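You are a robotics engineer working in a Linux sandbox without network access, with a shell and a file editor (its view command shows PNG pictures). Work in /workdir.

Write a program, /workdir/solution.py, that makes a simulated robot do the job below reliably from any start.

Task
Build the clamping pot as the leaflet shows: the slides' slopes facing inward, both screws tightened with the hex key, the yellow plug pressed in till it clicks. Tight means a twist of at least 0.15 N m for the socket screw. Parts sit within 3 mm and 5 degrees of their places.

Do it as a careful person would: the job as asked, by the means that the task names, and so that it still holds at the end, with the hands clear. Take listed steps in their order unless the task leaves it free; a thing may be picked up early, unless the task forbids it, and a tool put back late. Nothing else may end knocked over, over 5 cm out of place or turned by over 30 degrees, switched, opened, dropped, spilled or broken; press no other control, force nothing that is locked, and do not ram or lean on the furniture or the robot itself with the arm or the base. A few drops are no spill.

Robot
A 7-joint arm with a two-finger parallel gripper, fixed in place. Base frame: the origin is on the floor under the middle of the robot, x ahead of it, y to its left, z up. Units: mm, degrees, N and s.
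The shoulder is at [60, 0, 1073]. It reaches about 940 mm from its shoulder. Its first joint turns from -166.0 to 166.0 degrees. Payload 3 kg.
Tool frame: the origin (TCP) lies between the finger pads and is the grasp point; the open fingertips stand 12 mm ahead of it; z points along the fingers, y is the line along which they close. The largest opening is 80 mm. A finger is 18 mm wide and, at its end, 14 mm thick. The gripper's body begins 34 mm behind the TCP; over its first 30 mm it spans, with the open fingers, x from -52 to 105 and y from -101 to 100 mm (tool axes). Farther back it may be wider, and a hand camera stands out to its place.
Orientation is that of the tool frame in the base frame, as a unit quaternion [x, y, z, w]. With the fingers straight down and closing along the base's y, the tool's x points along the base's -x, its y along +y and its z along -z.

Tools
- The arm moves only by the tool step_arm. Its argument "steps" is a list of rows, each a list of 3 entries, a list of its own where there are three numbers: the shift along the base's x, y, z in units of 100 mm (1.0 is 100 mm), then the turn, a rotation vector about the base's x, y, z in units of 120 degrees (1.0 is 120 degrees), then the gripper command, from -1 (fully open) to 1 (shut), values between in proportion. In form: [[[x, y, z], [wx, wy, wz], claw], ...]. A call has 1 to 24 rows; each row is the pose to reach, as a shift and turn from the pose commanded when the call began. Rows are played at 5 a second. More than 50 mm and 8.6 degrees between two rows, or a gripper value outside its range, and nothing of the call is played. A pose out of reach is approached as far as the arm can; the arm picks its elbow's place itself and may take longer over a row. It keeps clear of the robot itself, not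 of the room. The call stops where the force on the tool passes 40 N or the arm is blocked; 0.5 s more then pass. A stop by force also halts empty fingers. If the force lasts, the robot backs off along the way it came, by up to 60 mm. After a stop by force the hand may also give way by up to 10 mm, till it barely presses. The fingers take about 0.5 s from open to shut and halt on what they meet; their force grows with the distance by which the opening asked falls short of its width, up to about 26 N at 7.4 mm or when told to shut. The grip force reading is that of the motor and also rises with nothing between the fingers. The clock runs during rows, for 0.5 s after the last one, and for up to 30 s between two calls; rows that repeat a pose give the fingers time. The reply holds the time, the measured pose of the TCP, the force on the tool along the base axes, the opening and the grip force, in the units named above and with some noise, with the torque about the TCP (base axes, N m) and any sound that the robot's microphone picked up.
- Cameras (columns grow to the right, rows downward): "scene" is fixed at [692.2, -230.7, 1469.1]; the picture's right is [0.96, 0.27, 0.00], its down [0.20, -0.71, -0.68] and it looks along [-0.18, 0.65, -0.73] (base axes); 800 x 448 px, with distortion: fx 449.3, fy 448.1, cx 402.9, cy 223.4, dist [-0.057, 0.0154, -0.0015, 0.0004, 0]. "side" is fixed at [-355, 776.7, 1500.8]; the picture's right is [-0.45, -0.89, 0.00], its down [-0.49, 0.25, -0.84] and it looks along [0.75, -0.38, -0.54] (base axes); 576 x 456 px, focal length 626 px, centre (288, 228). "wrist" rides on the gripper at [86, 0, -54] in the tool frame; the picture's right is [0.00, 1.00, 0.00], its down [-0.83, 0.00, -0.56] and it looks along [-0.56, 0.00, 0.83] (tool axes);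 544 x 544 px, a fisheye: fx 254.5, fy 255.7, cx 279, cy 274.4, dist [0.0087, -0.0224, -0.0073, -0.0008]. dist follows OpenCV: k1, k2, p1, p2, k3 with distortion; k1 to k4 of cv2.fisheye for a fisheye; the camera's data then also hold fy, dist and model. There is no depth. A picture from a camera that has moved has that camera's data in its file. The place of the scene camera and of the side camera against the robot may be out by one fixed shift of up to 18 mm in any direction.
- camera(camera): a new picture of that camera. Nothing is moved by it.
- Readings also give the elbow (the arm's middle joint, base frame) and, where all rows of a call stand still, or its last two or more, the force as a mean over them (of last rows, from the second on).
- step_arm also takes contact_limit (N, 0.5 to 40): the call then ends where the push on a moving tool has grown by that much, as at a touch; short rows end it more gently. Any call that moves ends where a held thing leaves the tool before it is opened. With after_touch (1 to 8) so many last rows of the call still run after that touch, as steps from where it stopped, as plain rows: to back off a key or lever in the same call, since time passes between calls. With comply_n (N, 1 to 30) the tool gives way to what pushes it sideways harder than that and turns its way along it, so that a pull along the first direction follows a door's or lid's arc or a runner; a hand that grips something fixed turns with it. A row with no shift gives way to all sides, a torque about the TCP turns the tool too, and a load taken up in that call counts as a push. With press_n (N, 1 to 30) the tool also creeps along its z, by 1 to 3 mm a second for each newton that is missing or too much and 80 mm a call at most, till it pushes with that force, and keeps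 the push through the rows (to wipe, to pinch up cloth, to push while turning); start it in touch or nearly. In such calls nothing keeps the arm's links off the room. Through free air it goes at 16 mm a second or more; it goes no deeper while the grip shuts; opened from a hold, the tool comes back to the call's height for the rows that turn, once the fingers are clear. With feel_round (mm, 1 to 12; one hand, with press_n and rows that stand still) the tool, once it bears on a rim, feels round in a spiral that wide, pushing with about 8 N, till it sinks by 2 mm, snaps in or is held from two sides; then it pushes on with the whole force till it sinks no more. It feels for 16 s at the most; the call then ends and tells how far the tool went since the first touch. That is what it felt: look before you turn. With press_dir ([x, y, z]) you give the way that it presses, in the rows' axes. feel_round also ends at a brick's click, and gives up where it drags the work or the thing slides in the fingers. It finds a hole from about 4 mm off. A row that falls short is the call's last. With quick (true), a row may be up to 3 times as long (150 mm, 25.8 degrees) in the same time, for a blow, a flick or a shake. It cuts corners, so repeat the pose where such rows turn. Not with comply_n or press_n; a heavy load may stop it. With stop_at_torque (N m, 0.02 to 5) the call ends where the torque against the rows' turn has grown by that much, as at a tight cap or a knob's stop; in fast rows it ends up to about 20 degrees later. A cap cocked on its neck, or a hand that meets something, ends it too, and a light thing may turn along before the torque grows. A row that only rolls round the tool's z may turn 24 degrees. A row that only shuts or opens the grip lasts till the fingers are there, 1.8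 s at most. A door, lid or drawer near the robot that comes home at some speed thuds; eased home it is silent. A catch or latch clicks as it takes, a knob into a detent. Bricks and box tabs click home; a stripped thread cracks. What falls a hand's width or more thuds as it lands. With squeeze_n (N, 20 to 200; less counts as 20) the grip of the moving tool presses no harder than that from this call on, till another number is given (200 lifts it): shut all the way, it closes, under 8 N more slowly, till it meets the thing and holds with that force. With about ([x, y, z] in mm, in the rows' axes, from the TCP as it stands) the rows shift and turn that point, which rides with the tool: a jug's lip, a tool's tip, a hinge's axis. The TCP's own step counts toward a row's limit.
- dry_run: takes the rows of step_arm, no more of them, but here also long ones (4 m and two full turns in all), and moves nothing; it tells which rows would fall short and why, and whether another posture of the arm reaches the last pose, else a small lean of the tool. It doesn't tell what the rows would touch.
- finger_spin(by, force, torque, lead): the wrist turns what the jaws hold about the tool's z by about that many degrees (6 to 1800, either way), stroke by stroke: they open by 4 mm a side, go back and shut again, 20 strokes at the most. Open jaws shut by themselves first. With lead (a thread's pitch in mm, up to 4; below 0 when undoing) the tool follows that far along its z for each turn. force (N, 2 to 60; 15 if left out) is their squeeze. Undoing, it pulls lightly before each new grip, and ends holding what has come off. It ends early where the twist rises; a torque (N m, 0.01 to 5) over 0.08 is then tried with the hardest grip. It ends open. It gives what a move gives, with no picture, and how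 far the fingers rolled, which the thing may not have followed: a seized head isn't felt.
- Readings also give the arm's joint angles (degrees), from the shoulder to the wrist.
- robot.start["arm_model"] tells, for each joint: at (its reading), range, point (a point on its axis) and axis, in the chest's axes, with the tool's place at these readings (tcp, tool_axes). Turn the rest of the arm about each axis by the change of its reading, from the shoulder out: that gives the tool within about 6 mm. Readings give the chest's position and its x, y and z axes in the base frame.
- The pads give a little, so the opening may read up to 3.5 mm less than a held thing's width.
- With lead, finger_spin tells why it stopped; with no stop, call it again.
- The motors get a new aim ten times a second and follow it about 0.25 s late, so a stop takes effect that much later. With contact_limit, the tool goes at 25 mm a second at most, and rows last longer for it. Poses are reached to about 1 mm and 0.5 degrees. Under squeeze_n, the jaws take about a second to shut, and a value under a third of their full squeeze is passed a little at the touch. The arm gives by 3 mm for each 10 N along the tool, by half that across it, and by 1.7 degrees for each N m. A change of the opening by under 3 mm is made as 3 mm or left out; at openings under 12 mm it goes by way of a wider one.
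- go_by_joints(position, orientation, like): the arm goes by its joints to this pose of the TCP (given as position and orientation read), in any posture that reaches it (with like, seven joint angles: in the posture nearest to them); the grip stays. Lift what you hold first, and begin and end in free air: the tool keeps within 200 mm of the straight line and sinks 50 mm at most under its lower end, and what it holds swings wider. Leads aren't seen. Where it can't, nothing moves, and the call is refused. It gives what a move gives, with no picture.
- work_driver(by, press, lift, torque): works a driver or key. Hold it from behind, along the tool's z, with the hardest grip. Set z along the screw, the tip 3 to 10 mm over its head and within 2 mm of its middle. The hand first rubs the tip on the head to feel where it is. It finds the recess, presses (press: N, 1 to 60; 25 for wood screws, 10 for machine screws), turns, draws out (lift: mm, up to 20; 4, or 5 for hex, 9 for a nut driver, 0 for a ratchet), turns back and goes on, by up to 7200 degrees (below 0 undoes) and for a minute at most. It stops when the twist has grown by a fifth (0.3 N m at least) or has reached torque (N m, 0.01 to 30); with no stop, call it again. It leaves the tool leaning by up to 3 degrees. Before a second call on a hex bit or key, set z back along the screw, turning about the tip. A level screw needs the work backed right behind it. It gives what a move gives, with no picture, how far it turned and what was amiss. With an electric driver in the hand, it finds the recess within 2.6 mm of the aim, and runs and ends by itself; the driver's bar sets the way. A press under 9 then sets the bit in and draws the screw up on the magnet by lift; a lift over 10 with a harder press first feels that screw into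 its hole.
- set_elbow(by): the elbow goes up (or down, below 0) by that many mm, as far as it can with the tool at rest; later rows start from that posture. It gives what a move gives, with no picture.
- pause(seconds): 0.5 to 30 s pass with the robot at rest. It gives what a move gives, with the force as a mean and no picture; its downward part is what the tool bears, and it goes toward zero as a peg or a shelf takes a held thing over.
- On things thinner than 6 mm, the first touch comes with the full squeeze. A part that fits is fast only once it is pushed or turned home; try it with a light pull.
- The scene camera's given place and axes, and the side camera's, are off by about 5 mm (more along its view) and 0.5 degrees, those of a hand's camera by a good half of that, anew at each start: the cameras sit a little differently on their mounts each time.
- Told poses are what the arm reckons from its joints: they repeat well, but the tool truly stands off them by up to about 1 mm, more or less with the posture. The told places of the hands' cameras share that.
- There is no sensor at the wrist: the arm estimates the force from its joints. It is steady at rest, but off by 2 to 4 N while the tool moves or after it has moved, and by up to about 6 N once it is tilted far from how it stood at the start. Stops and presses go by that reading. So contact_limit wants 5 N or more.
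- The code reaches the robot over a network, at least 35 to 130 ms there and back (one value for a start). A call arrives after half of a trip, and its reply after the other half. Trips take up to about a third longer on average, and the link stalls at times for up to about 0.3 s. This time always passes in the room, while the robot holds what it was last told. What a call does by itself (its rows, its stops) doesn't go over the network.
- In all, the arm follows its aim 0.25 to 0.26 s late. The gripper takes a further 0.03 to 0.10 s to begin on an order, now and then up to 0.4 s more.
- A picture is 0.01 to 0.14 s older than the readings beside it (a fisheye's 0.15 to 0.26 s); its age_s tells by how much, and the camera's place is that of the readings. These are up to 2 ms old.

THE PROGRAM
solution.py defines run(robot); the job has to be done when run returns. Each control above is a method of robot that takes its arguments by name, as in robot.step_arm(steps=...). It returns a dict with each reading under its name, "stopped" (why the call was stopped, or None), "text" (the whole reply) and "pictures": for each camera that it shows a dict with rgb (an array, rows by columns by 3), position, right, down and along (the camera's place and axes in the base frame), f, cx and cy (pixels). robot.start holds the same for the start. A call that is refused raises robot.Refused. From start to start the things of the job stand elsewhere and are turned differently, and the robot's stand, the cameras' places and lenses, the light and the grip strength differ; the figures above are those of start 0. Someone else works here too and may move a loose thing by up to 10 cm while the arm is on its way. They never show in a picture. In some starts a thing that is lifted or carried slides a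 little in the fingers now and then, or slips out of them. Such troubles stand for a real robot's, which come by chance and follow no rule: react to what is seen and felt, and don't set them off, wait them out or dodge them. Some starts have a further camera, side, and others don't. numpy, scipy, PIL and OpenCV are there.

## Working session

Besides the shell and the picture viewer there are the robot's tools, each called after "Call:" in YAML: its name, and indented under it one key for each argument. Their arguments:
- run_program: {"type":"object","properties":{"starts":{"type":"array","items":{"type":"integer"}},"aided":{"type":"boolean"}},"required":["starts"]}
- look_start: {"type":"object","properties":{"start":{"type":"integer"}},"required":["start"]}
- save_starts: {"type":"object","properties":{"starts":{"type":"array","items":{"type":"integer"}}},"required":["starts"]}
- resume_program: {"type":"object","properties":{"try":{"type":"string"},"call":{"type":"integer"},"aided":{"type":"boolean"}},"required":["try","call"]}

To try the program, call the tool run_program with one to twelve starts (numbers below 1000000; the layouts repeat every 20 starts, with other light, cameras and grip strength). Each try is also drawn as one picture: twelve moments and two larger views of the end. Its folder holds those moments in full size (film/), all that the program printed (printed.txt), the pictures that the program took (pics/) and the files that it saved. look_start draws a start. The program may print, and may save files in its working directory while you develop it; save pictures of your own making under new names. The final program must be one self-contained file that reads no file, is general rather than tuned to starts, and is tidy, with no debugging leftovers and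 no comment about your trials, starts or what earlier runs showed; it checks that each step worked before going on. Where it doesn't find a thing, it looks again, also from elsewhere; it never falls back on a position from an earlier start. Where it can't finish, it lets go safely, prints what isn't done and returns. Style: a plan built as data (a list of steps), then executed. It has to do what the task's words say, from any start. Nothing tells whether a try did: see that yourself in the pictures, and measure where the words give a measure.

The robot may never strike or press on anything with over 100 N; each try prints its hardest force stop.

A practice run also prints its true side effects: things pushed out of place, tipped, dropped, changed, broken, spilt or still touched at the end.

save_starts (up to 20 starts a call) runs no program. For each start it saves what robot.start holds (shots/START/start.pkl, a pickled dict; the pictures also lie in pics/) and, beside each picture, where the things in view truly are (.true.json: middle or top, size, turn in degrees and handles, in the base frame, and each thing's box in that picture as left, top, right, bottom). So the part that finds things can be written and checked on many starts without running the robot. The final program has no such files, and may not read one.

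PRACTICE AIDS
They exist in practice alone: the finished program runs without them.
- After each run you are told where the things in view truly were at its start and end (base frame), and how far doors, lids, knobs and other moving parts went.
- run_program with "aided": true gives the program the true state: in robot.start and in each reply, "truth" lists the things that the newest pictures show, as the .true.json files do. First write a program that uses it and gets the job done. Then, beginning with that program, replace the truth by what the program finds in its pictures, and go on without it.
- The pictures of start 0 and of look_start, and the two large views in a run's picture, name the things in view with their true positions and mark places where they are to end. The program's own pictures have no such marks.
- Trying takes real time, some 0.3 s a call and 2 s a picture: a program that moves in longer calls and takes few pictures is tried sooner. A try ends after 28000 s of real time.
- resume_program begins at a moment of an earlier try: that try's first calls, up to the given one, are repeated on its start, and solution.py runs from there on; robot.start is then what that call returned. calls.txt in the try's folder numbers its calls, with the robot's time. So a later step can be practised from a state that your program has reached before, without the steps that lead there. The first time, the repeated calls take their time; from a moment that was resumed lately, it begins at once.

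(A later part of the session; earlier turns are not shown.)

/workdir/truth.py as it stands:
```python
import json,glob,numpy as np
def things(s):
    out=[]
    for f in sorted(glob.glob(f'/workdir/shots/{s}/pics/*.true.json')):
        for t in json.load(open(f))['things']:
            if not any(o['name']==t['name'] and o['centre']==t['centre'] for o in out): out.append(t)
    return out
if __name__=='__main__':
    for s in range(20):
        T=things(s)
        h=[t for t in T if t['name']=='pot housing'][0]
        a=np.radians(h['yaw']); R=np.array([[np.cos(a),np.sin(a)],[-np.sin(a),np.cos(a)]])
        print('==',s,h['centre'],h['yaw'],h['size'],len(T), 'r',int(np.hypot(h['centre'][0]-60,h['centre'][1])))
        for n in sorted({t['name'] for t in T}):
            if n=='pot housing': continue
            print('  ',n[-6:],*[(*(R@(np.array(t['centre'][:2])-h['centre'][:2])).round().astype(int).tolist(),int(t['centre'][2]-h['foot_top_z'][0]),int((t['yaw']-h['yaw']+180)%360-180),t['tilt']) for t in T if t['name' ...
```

View /workdir/pics/m12.png

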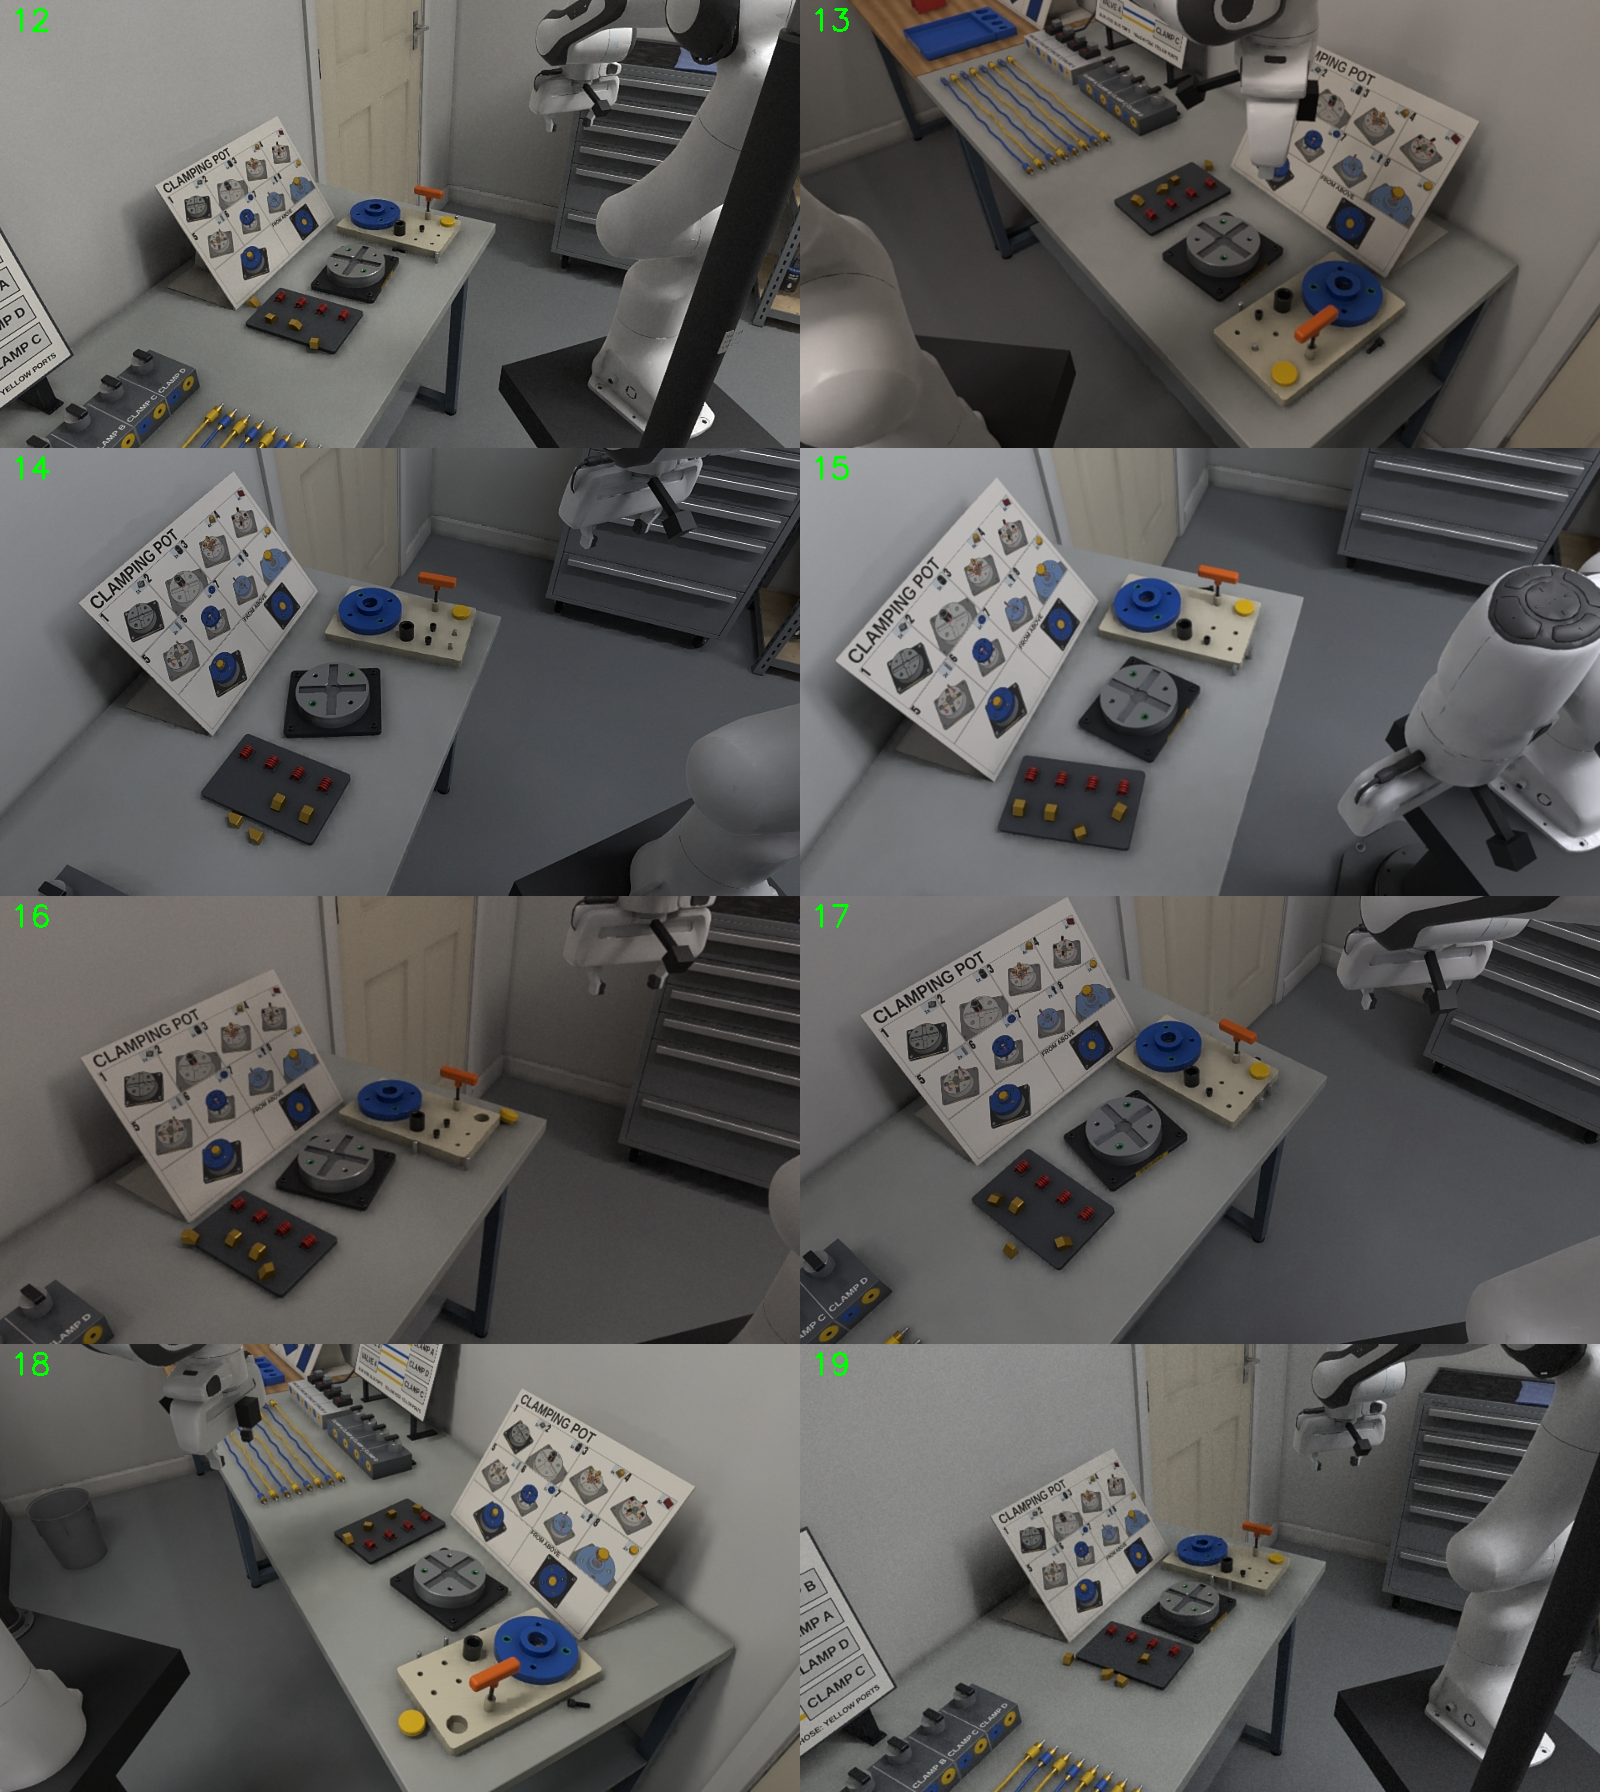

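```bash
cd /workdir; cat > solution.py <<'E'
import numpy as np, pickle, time, os, sys
from scipy.spatial.transform import Rotation as Rot
def ori(yaw, tilt=0):
    return Rot.from_euler('z',yaw,degrees=True)*Rot.from_quat([0,1,0,0])*Rot.from_euler('y',tilt,degrees=True)
class A:
    def __init__(s,robot):
        s.r=robot; s.last=robot.start; s.p=np.array(robot.start['position']); s.R=Rot.from_quat(robot.start['orientation']); s.g=-1
    def go(s,p,R):
        d=np.array(p)-s.p; w=(R*s.R.inv()).as_rotvec(degrees=True)
        n=int(max(1,np.ceil(np.linalg.norm(d)/45),np.ceil(np.linalg.norm(w)/8)))
        done=0
        while done<n:
            k=min(24,n-done)
            rows=[[list(d*(i+1)/n/100),list(w*(i+1)/n/120),s.g] for i in range(k)]
            t=time.time(); s.last=s.r.step_arm(steps=rows); done+=k
            print('step',time.time()-t,list(s.last['pictures']))
        s.p=np.array(p,float); s.R=R
        print(p,s.last['text'])
def run(robot):
    print(os.getcwd(),os.listdir('.'),sys.version,os.cpu_count(), os.path.exists('/workdir/truth.py'))
    print([m for m in dir(robot) if not m.startswith('__')])
    print(robot.start.keys())
    a=A(robot); T=robot.start['truth']
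    print(T)
    if isinstance(T,dict): T=T['things']
    get=lambda n:[t for t in T if n in t['name']]
    out=[]
    def snap():
        t=time.time(); r=robot.camera(camera='wrist'); print('cam',time.time()-t,r.keys()); out.append(dict(r))
    h=np.array(get('housing')[0]['centre'])
    for yaw,off,z in [(45,0,950),(45,0,850),(45,0,815),(0,0,815),(90,0,815),(45,40,815)]:
        a.go([h[0]+off*.7,h[1]+off*.7,z],ori(yaw)); snap()
    for n,z in [('cover',830),('bush',830),('plug',830)]:
        c=get(n)[0]['centre']; a.go([a.p[0],a.p[1],900],ori(45)); a.go([c[0],c[1],900],ori(45)); snap()
        if n!='plug': a.go([c[0],c[1],z+15],ori(45)); snap()
    for t in get('slide'):
        c=t['centre']; a.go([a.p[0],a.p[1],900],ori(45)); a.go([c[0],c[1],900],ori(45)); a.go([c[0],c[1],795],ori(45)); snap()
    pickle.dump(out,open('views.pkl','wb'))
E
```

```text
(no output)
```

Call:
run_program:
  starts: [3]
  aided: true

```text
start 3: the program ran to its end; ended at 40 s after 41 calls; force stops 0; side effects: none; picture: runs/003_start3/film.png
truly, at the start (base frame, mm): pot housing middle [528.0, 511.0, 762.0], turned -45.0 degrees; bronze slide middle [319.0, 694.0, 748.0], turned 129.0 degrees; die spring middle [356.0, 558.0, 760.0], turned 45.0 degrees; bronze slide middle [343.0, 615.0, 760.0], turned -171.0 degrees; die spring middle [392.0, 594.0, 760.0], turned 45.0 degrees; bronze slide middle [384.0, 648.0, 760.0], turned 141.0 degrees; die spring middle [427.0, 629.0, 760.0], turned 45.0 degrees; bronze slide middle [388.0, 762.0, 746.0], turned 84.0 degrees; die spring middle [462.0, 665.0, 760.0], turned 45.0 degrees; centre bush middle [596.0, 356.0, 779.0], turned -45.0 degrees; pot cover middle [692.0, 387.0, 780.0], turned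 -45.0 degrees; dowel pin middle [540.0, 227.0, 755.0], turned 171.0 degrees; dowel pin middle [581.0, 403.0, 755.0], turned -8.0 degrees; socket screw middle [591.0, 137.0, 745.0], turned -161.0 degrees; socket screw middle [718.0, 282.0, 745.0], turned -20.0 degrees; chip plug middle [600.0, 225.0, 766.0], turned -45.0 degrees
truly, at the end (base frame, mm): pot housing middle [528.0, 511.0, 762.0], turned -45.0 degrees; bronze slide middle [319.0, 694.0, 748.0], turned 129.0 degrees; die spring middle [356.0, 558.0, 760.0], turned 45.0 degrees; bronze slide middle [343.0, 615.0, 760.0], turned -171.0 degrees; die spring middle [392.0, 594.0, 760.0], turned 45.0 degrees; bronze slide middle [384.0, 648.0, 760.0], turned 141.0 degrees; die spring middle [427.0, 629.0, 760.0], turned 45.0 degrees; bronze slide middle [388.0, 762.0, 746.0], turned 84.0 degrees; die spring middle [462.0, 665.0, 760.0], turned 45.0 degrees; centre bush middle [596.0, 356.0, 779.0], turned -45.0 degrees; pot cover middle [692.0, 387.0, 780.0], turned -45.0 degrees; dowel pin middle [540.0, 227.0, 755.0], turned 171.0 degrees; dowel pin middle [581.0, 403.0, 755.0], turned -8.0 degrees; socket screw middle [591.0, 137.0, 745.0], turned -161.0 degrees; socket screw middle [718.0, 282.0, 745.0], turned -20.0 degrees; chip plug middle [600.0, 225.0, 766.0], turned -45.0 degrees
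rce: [0.7, 0.1, -0.6]
moment: [0.08, 0.0, 0.06]
gripper_width: 79.9
gripper_force: 0.0
joint angles: [55.3, 42.3, 10.7, 82.2, -8.6, 56.5, 22.9]
elbow: [202.9, 232.9, 1252.0]
joints allow a turn about the tool's z of: [110.0, -250.0]
chest position: [0.2, -0.1, 1073.1]
chest axes: [[1.0, 0.0, 0.0], [0.0, 1.0, 0.0], [0.0, 0.0, 1.0]]
step 0.6826293468475342 []
[384.0, 648.0, 795] t: 34.8
position: [384.1, 648.5, 795.6]
orientation: [-0.383, 0.924, 0.0, 0.0]
force: [1.3, -1.0, -0.3]
moment: [0.16, 0.06, 0.05]
gripper_width: 79.9
gripper_force: 0.1
joint angles: [56.1, 52.4, 9.4, 80.8, -10.1, 47.6, 23.7]
elbow: [215.9, 256.9, 1201.0]
joints allow a turn about the tool's z of: [120.0, -250.0]
chest position: [0.1, -0.1, 1073.1]
chest axes: [[1.0, 0.0, 0.0], [0.0, 1.0, 0.0001], [0.0, -0.0001, 1.0]]
cam 1.429849624633789 dict_keys(['stopped', 'text', 'taken', 'truth', 'pictures'])
step 0.6235604286193848 []
[np.float64(384.0), np.float64(648.0), 900] t: 36.2
position: [383.8, 647.4, 900.0]
orientation: [-0.383, 0.924, 0.0, 0.0]
force: [0.7, 1.4, -1.3]
moment: [-0.16, -0.01, 0.13]
gripper_width: 79.9
gripper_force: 0.1
joint angles: [55.1, 42.2, 10.9, 82.4, -8.8, 56.3, 23.0]
elbow: [202.8, 232.1, 1253.0]
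joints allow a turn about the tool's z of: [110.0, -250.0]
chest position: [0.2, 0.0, 1073.1]
chest axes: [[1.0, 0.0, 0.0], [0.0, 1.0, 0.0], [0.0, 0.0, 1.0]]
step 0.8788154125213623 []
[388.0, 762.0, 900] t: 37.8
position: [386.6, 737.2, 899.4]
orientation: [-0.383, 0.924, -0.001, -0.001]
force: [3.0, 1.5, -0.2]
moment: [-0.09, 0.27, 0.04]
gripper_width: 79.9
gripper_force: 0.1
joint angles: [63.7, 73.6, 9.2, 25.4, -8.9, 81.4, 22.6]
elbow: [192.8, 297.8, 1084.1]
out of reach, approached as far as the arm can: row 3 (row 3: the arm is stretched; short by 25.0 mm and 0.0 degrees)
joints allow a turn about the tool's z of: [100.0, -230.0]
chest position: [0.2, 0.0, 1073.1]
chest axes: [[1.0, 0.0, 0.0], [0.0, 1.0, 0.0], [0.0, 0.0, 1.0]]
step 1.5202827453613281 []
[388.0, 762.0, 795] t: 39.5
position: [385.6, 735.8, 795.5]
orientation: [-0.383, 0.924, 0.002, 0.001]
force: [2.0, 0.1, 0.4]
moment: [0.09, 0.23, 0.19]
gripper_width: 79.9
gripper_force: 0.0
joint angles: [66.0, 80.6, 0.6, 27.5, -0.6, 71.7, 21.2]
elbow: [192.1, 296.9, 1043.1]
joints allow a turn about the tool's z of: [0.0, 0.0]
chest position: [0.2, 0.0, 1073.1]
chest axes: [[1.0, 0.0, 0.0], [0.0, 1.0, 0.0], [0.0, 0.0, 1.0]]
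cam 1.3191721439361572 dict_keys(['stopped', 'text', 'taken', 'truth', 'pictures'])
```

```bash
cd /workdir; ls runs/003_start3 runs/003_start3/pics; head -c 1800 runs/003_start3/printed.txt; echo; sed -n 5,30p runs/003_start3/printed.txt; head -5 runs/003_start3/calls.txt; ls
```

```text
runs/003_start3:
calls.txt
film
film.png
pics
printed.txt
solution.py
views.pkl

runs/003_start3/pics:
000_scene.json
000_scene.png
000_side.json
000_side.png
000_wrist.json
000_wrist.png
002_wrist.json
002_wrist.png
004_wrist.json
004_wrist.png
006_wrist.json
006_wrist.png
009_wrist.json
009_wrist.png
011_wrist.json
011_wrist.png
014_wrist.json
014_wrist.png
017_wrist.json
017_wrist.png
019_wrist.json
019_wrist.png
023_wrist.json
023_wrist.png
025_wrist.json
025_wrist.png
028_wrist.json
028_wrist.png
034_wrist.json
034_wrist.png
038_wrist.json
038_wrist.png
043_wrist.json
043_wrist.png
048_wrist.json
048_wrist.png
/workdir/runs/003_start3 ['.link', 'solution.py', 'printed.txt', 'pics'] 3.13.15 (main, Aug  5 2026, 12:25:43) [GCC 15.3.0] 2 True
['Refused', '_answer', '_n', 'start']
dict_keys(['stopped', 'text', 't', 'position', 'orientation', 'force', 'moment', 'gripper_width', 'gripper_force', 'joint angles', 'elbow', 'chest position', 'chest axes', 'truth', 'pictures', 'arm_model'])
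[{'name': 'pot housing', 'centre': [528.0, 511.0, 762.0], 'size': [170.0, 150.0, 45.0], 'yaw': -45.0, 'tilt': 0, 'foot_top_z': [740.0, 784.0]}, {'name': 'bronze slide', 'centre': [319.0, 694.0, 748.0], 'size': [22.0, 16.0, 16.0], 'yaw': 129.0, 'tilt': 180, 'foot_top_z': [740.0, 756.0]}, {'name': 'die spring', 'centre': [356.0, 558.0, 760.0], 'size': [16.0, 16.0, 21.0], 'yaw': 45.0, 'tilt': 90, 'foot_top_z': [752.0, 768.0]}, {'name': 'bronze slide', 'centre': [343.0, 615.0, 760.0], 'size': [22.0, 16.0, 16.0], 'yaw': -171.0, 'tilt': 0, 'foot_top_z': [752.0, 768.0]}, {'name': 'die spring', 'centre': [392.0, 594.0, 760.0], 'size': [16.0, 16.0, 21.0], 'yaw': 45.0, 'tilt': 90, 'foot_top_z': [752.0, 768.0]}, {'name': 'bronze slide', 'centre': [384.0, 648.0, 760.0], 'size': [22.0, 16.0, 16.0], 'yaw': 141.0, 'tilt': 0, 'foot_top_z': [752.0, 768.0]}, {'name': 'die spring', 'centre': [427.0, 629.0, 760.0], 'size': [16.0, 16.0, 21.0], 'yaw': 45.0, 'tilt': 90, 'foot_top_z': [752.0, 768.0]}, {'name': 'bronze slide', 'centre': [388.0, 762.0, 746.0], 'size': [22.0, 16.0, 16.0], 'yaw': 84.0, 'tilt': 135, 'foot_top_z': [733.0, 760.0]}, {'name': 'die spring', 'centre': [462.0, 665.0, 760.0], 'size': [16.0, 16.0, 21.0], 'yaw': 45.0, 'tilt': 90, 'foot_top_z': [752.0, 768.0]}, {'name': 'centre bush', 'centre': [596.0, 356.0, 779.0], 'size': [29.0, 29.0, 30.0], 'yaw': -45.0, 'tilt': 0, 'foot_top_z': [764.0, 794.0]}, {'name'
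step 0.8596580028533936 []
[np.float64(528.0), np.float64(511.0), 950] t: 1.8
position: [527.9, 511.1, 950.6]
orientation: [-0.382, 0.924, 0.002, -0.001]
force: [1.4, 0.0, -1.1]
moment: [0.14, 0.17, 0.08]
gripper_width: 79.9
gripper_force: 0.1
joint angles: [42.0, 32.3, 6.6, 90.7, -4.0, 57.2, 4.9]
elbow: [231.0, 167.1, 1296.0]
joints allow a turn about the tool's z of: [130.0, -230.0]
chest position: [0.2, -0.1, 1073.1]
chest axes: [[1.0, 0.0, 0.0], [0.0, 1.0, 0.0001], [0.0, -0.0001, 1.0]]
cam 1.7798140048980713 dict_keys(['stopped', 'text', 'taken', 'truth', 'pictures'])
step 0.6686201095581055 []
[np.float64(528.0), np.float64(511.0), 850] t: 3.2
position: [527.6, 511.2, 850.5]
orientation: [-0.382, 0.924, 0.002, -0.001]
force: [0.2, 0.3, -2.1]
moment: [0.15, -0.01, -0.07]
gripper_width: 79.9
gripper_force: 0.0
joint angles: [42.3, 40.7, 6.1, 92.5, -5.2, 47.1, 5.6]
elbow: [253.0, 187.1, 1258.9]
joints allow a turn about the tool's z of: [140.0, -240.0]
chest position: [0.2, 0.0, 1073.1]
1 1.8 s step_arm
2 1.9 s camera
3 3.2 s step_arm
4 3.3 s camera
5 4.3 s step_arm
pics
runs
shots
solution.py
start0
truth.py
```

```bash
cd /workdir; cat > mont.py <<'E'
import sys,cv2,numpy as np
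def mont(ims,cols,out):
    h=max(i.shape[0] for i in ims); w=max(i.shape[1] for i in ims)
    ims=[cv2.copyMakeBorder(i,0,h-i.shape[0],0,w-i.shape[1],0) for i in ims]
    while len(ims)%cols: ims.append(np.zeros_like(ims[0]))
    cv2.imwrite(out,np.vstack([np.hstack(ims[i:i+cols]) for i in range(0,len(ims),cols)]))
if __name__=='__main__':
    ims=[]
    for f in sys.argv[3:]:
        im=cv2.imread(f); cv2.putText(im,f.split('/')[-1][:-4],(4,16),0,.5,(0,255,0),1); ims.append(im)
    mont(ims,int(sys.argv[2]),sys.argv[1])
E
P=runs/003_start3/pics; python3 mont.py pics/a.png 3 $P/002_wrist.png $P/004_wrist.png $P/006_wrist.png $P/009_wrist.png $P/019_wrist.png $P/025_wrist.png $P/028_wrist.png $P/034_wrist.png $P/038_wrist.png
```

```text
(no output)
```

View /workdir/pics/a.png

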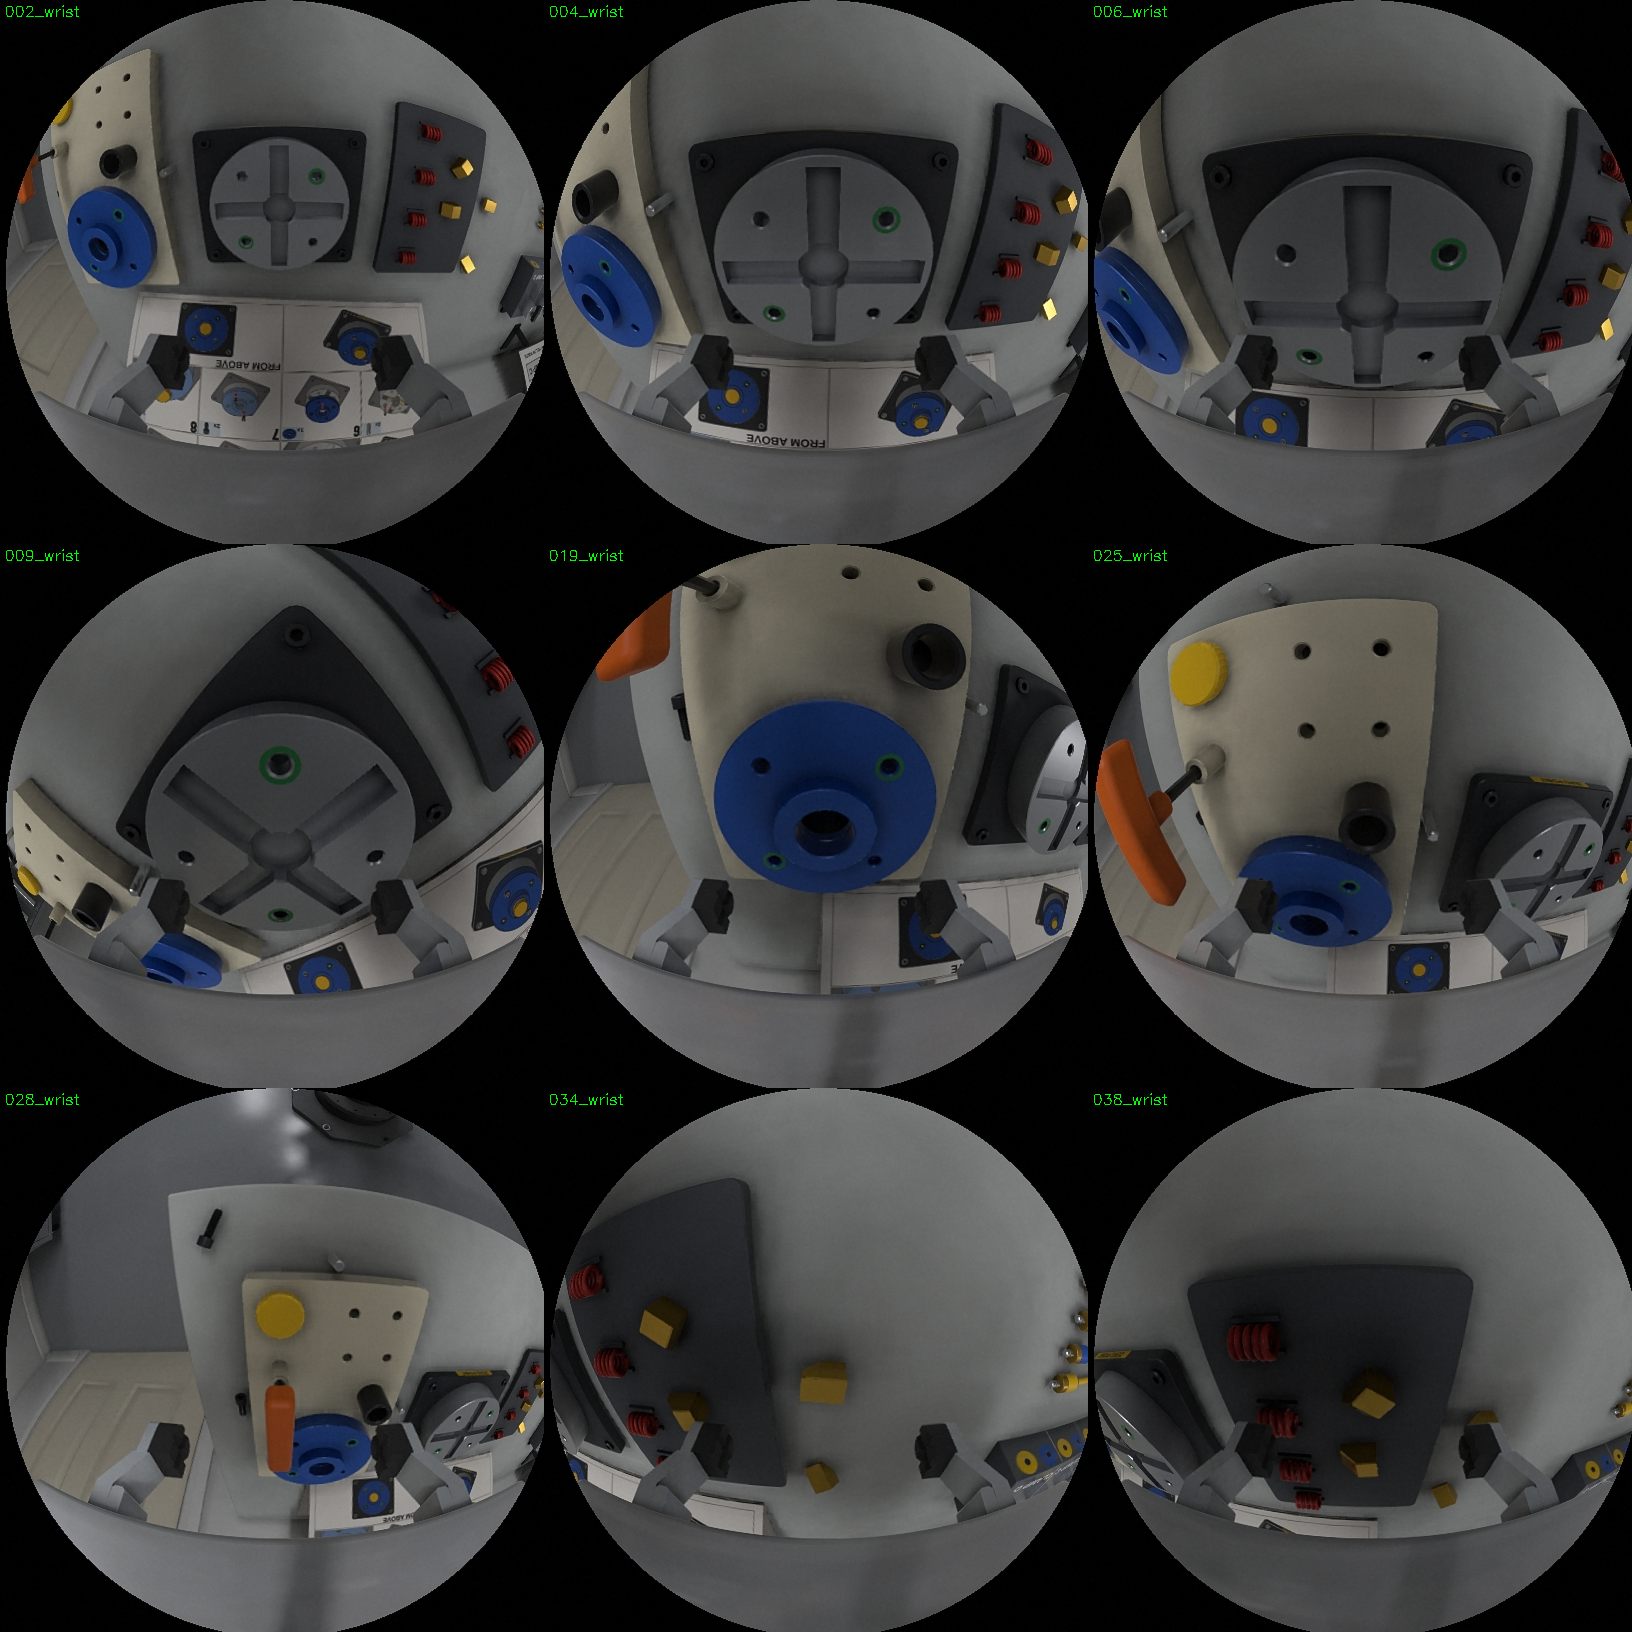

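```bash
cd /workdir; cat > cam.py <<'E'
import numpy as np, cv2, json, pickle
class Cam:
    def __init__(s,d,rgb=None):
        s.d=d; s.p=np.array(d['position'],float); s.R=np.array([d['right'],d['down'],d['along']],float).T
        u,_,vt=np.linalg.svd(s.R); s.R=u@vt
        s.f=np.array([d['f'],d.get('fy',d['f'])]); s.c=np.array([d['cx'],d['cy']]); s.k=np.array(d.get('dist',[0]*5),float); s.fish=d.get('model')=='fisheye'
        s.rgb=d['rgb'] if rgb is None else rgb
    def proj(s,P):
        q=(np.asarray(P,float)-s.p)@s.R
        if s.fish:
            r=np.hypot(q[...,0],q[...,1])+1e-12; t=np.arctan2(r,q[...,2]); t2=t*t
            td=t*(1+t2*(s.k[0]+t2*(s.k[1]+t2*(s.k[2]+t2*s.k[3]))))
            return q[...,:2]*(td/r)[...,None]*s.f+s.c
        x=q[...,0]/q[...,2]; y=q[...,1]/q[...,2]; r2=x*x+y*y; k=s.k
        g=1+r2*(k[0]+r2*(k[1]+r2*k[4]))
        return np.stack([x*g+2*k[2]*x*y+k[3]*(r2+2*x*x),y*g+k[2]*(r2+2*y*y)+2*k[3]*x*y],-1)*s.f+s.c
    def ortho(s,c,yaw,half,res):
        a=np.radians(yaw); ex=np.array([np.cos(a),np.sin(a),0]); ey=np.array([-np.sin(a),np.cos(a),0])
        g=np.arange(-half,half+1e-6,res); X,Y=np.meshgrid(g,-g)
        uv=s.proj(np.array(c,float)+X[...,None]*ex+Y[...,None]*ey).astype(np.float32)
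        return cv2.remap(np.ascontiguousarray(s.rgb[...,::-1]),uv[...,0],uv[...,1],cv2.INTER_CUBIC)
def load(f):
    return Cam(json.load(open(f[:-4]+'.json')),cv2.imread(f)[...,::-1])
def grid(im,half,res,step=10):
    im=im.copy()
    for v in np.arange(-(half//step)*step,half+1,step):
        p=int(round((v+half)/res))
        for w in np.arange(-(half//step)*step,half+1,step):
            q=int(round((w+half)/res)); cv2.circle(im,(p,q),1,(0,255,255),-1)
        cv2.putText(im,str(int(v)),(p-8,10),0,.35,(0,255,255),1); cv2.putText(im,str(int(-v)),(0,p+3),0,.35,(0,255,255),1)
    return im
E
python3 -c "
from cam import *
from mont import mont
ims=[]
for n in ('004','006','009','011'):
    c=load(f'runs/003_start3/pics/{n}_wrist.png')
    ims.append(grid(cv2.convertScaleAbs(c.ortho([528,511,784],-45,70,.175),alpha=1.7),70,.175))
mont(ims,2,'pics/a.png')
"
```

```text
(no output)
```

View /workdir/pics/a.png

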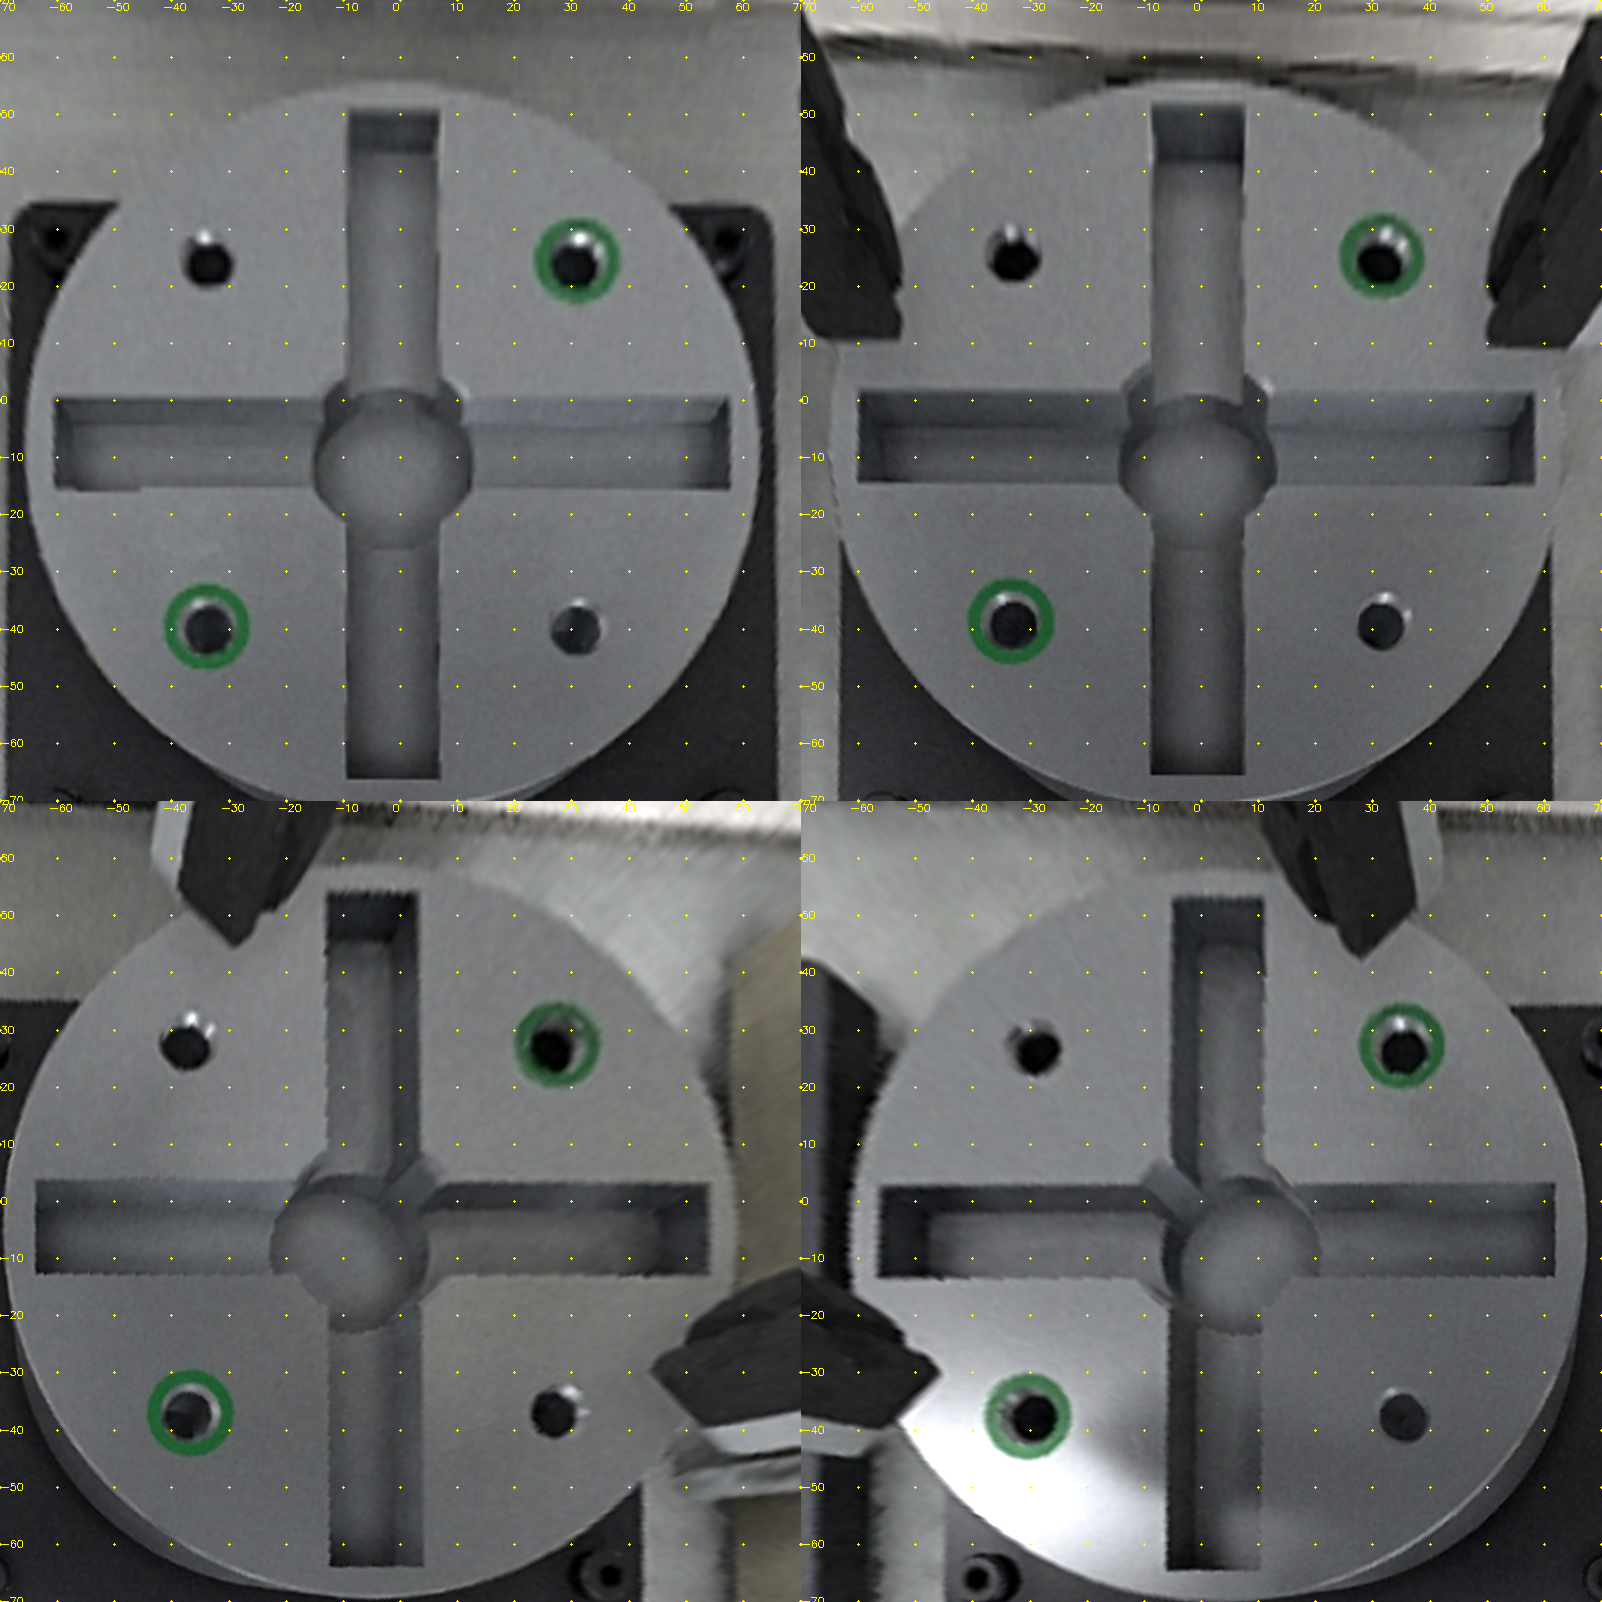

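```bash
cd /workdir; python3 -c "
import pickle,numpy as np
from scipy.spatial.transform import Rotation as Rot
np.set_printoptions(precision=3,suppress=True,linewidth=200)
for s in range(20):
    d=pickle.load(open(f'shots/{s}/start.pkl','rb')); w=d['pictures']['wrist']
    R=Rot.from_quat(d['orientation']).as_matrix()
    print(s,(R.T@(w['position']-d['position'])).round(1),R.T@w['along'],w['f'],w['fy'],w['cx'],w['cy'],w['dist'],d['chest position'],d['arm_model']['point'][0])
"
python3 -c "
import pickle,numpy as np,cv2
from mont import mont
ims=[]
for s,c,b in [(1,'scene',(80,160,330,400)),(2,'scene',(230,0,440,180)),(6,'scene',(480,0,680,130)),(15,'scene',(520,220,800,448)),(13,'scene',(360,0,560,180)),(0,'side',(240,110,440,280))]:
    d=pickle.load(open(f'shots/{s}/start.pkl','rb'))
    im=d['pictures'][c]['rgb'][b[1]:b[3],b[0]:b[2],::-1]
    k=min(520/im.shape[1],500/im.shape[0])
    ims.append(cv2.resize(im,None,fx=k,fy=k,interpolation=cv2.INTER_CUBIC))
mont(ims,3,'pics/a.png')
"
```

```text
0 [ 86.5   0.9 -54.1] [-0.562  0.001  0.827] 254.5 255.7 279.0 274.4 [ 0.009 -0.022 -0.007 -0.001] [0.0, -0.1, 1073.0] [60.0, 0.0, 0.0]
1 [ 85.7   0.8 -54.1] [-0.562 -0.001  0.827] 254.5 255.7 279.0 274.4 [ 0.009 -0.022 -0.007 -0.001] [0.0, 0.0, 1072.9] [60.0, 0.0, 0.0]
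2 [ 85.5  -0.6 -54.4] [-0.562  0.001  0.827] 254.5 255.7 279.0 274.4 [ 0.009 -0.022 -0.007 -0.001] [-0.0, -0.0, 1072.9] [60.0, 0.0, 0.0]
3 [ 87.1   0.  -54.1] [-0.561 -0.002  0.828] 254.5 255.7 279.0 274.4 [ 0.009 -0.022 -0.007 -0.001] [0.2, 0.0, 1073.1] [60.0, 0.0, 0.0]
4 [ 85.8  -0.3 -54.5] [-0.563 -0.     0.827] 254.5 255.7 279.0 274.4 [ 0.009 -0.022 -0.007 -0.001] [0.2, 0.1, 1072.9] [60.0, 0.0, 0.0]
5 [ 86.5  -0.9 -54.3] [-0.562  0.001  0.827] 254.5 255.7 279.0 274.4 [ 0.009 -0.022 -0.007 -0.001] [-0.0, 0.0, 1073.0] [60.0, 0.0, 0.0]
6 [ 85.6  -0.3 -54.2] [-0.564  0.     0.825] 254.5 255.7 279.0 274.4 [ 0.009 -0.022 -0.007 -0.001] [-0.0, -0.1, 1072.9] [60.0, 0.0, 0.0]
7 [ 87.    0.6 -54.1] [-0.562  0.001  0.827] 254.5 255.7 279.0 274.4 [ 0.009 -0.022 -0.007 -0.001] [-0.2, 0.0, 1072.8] [60.0, 0.0, 0.0]
8 [ 86.8  -0.6 -54.2] [-0.564 -0.001  0.826] 254.5 255.7 279.0 274.4 [ 0.009 -0.022 -0.007 -0.001] [-0.0, -0.0, 1073.1] [60.0, 0.0, 0.0]
9 [ 86.4   0.3 -53.9] [-0.562  0.002  0.827] 254.5 255.7 279.0 274.4 [ 0.009 -0.022 -0.007 -0.001] [-0.1, 0.0, 1073.0] [60.0, 0.0, 0.0]
10 [ 86.2   0.7 -54.1] [-0.563 -0.001  0.827] 254.5 255.7 279.0 274.4 [ 0.009 -0.022 -0.007 -0.001] [-0.2, 0.1, 1073.0] [60.0, 0.0, 0.0]
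11 [ 87.3   0.  -54.2] [-0.562 -0.002  0.827] 254.5 255.7 279.0 274.4 [ 0.009 -0.022 -0.007 -0.001] [-0.0, 0.1, 1072.9] [60.0, 0.0, 0.0]
12 [ 87.1   0.  -54.1] [-0.563  0.001  0.826] 254.5 255.7 279.0 274.4 [ 0.009 -0.022 -0.007 -0.001] [0.1, 0.0, 1073.1] [60.0, 0.0, 0.0]
13 [ 87.2   0.1 -54.1] [-0.563  0.     0.827] 254.5 255.7 279.0 274.4 [ 0.009 -0.022 -0.007 -0.001] [0.0, 0.1, 1073.0] [60.0, 0.0, 0.0]
14 [ 85.6  -0.1 -54.3] [-0.562 -0.001  0.827] 254.5 255.7 279.0 274.4 [ 0.009 -0.022 -0.007 -0.001] [0.1, 0.1, 1073.2] [60.0, 0.0, 0.0]
15 [ 85.9   0.5 -54.1] [-0.562  0.001  0.827] 254.5 255.7 279.0 274.4 [ 0.009 -0.022 -0.007 -0.001] [-0.0, -0.0, 1073.1] [60.0, 0.0, 0.0]
16 [ 85.9  -0.8 -53.9] [-0.564  0.001  0.826] 254.5 255.7 279.0 274.4 [ 0.009 -0.022 -0.007 -0.001] [0.0, 0.1, 1073.1] [60.0, 0.0, 0.0]
17 [ 85.9   0.8 -54.4] [-0.562 -0.001  0.827] 254.5 255.7 279.0 274.4 [ 0.009 -0.022 -0.007 -0.001] [0.1, -0.2, 1073.1] [60.0, 0.0, 0.0]
18 [ 85.6  -0.3 -54. ] [-0.563 -0.001  0.827] 254.5 255.7 279.0 274.4 [ 0.009 -0.022 -0.007 -0.001] [-0.1, -0.1, 1073.0] [60.0, 0.0, 0.0]
19 [ 86.8   0.6 -54.2] [-0.562 -0.002  0.827] 254.5 255.7 279.0 274.4 [ 0.009 -0.022 -0.007 -0.001] [-0.1, -0.1, 1072.9] [60.0, 0.0, 0.0]
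```

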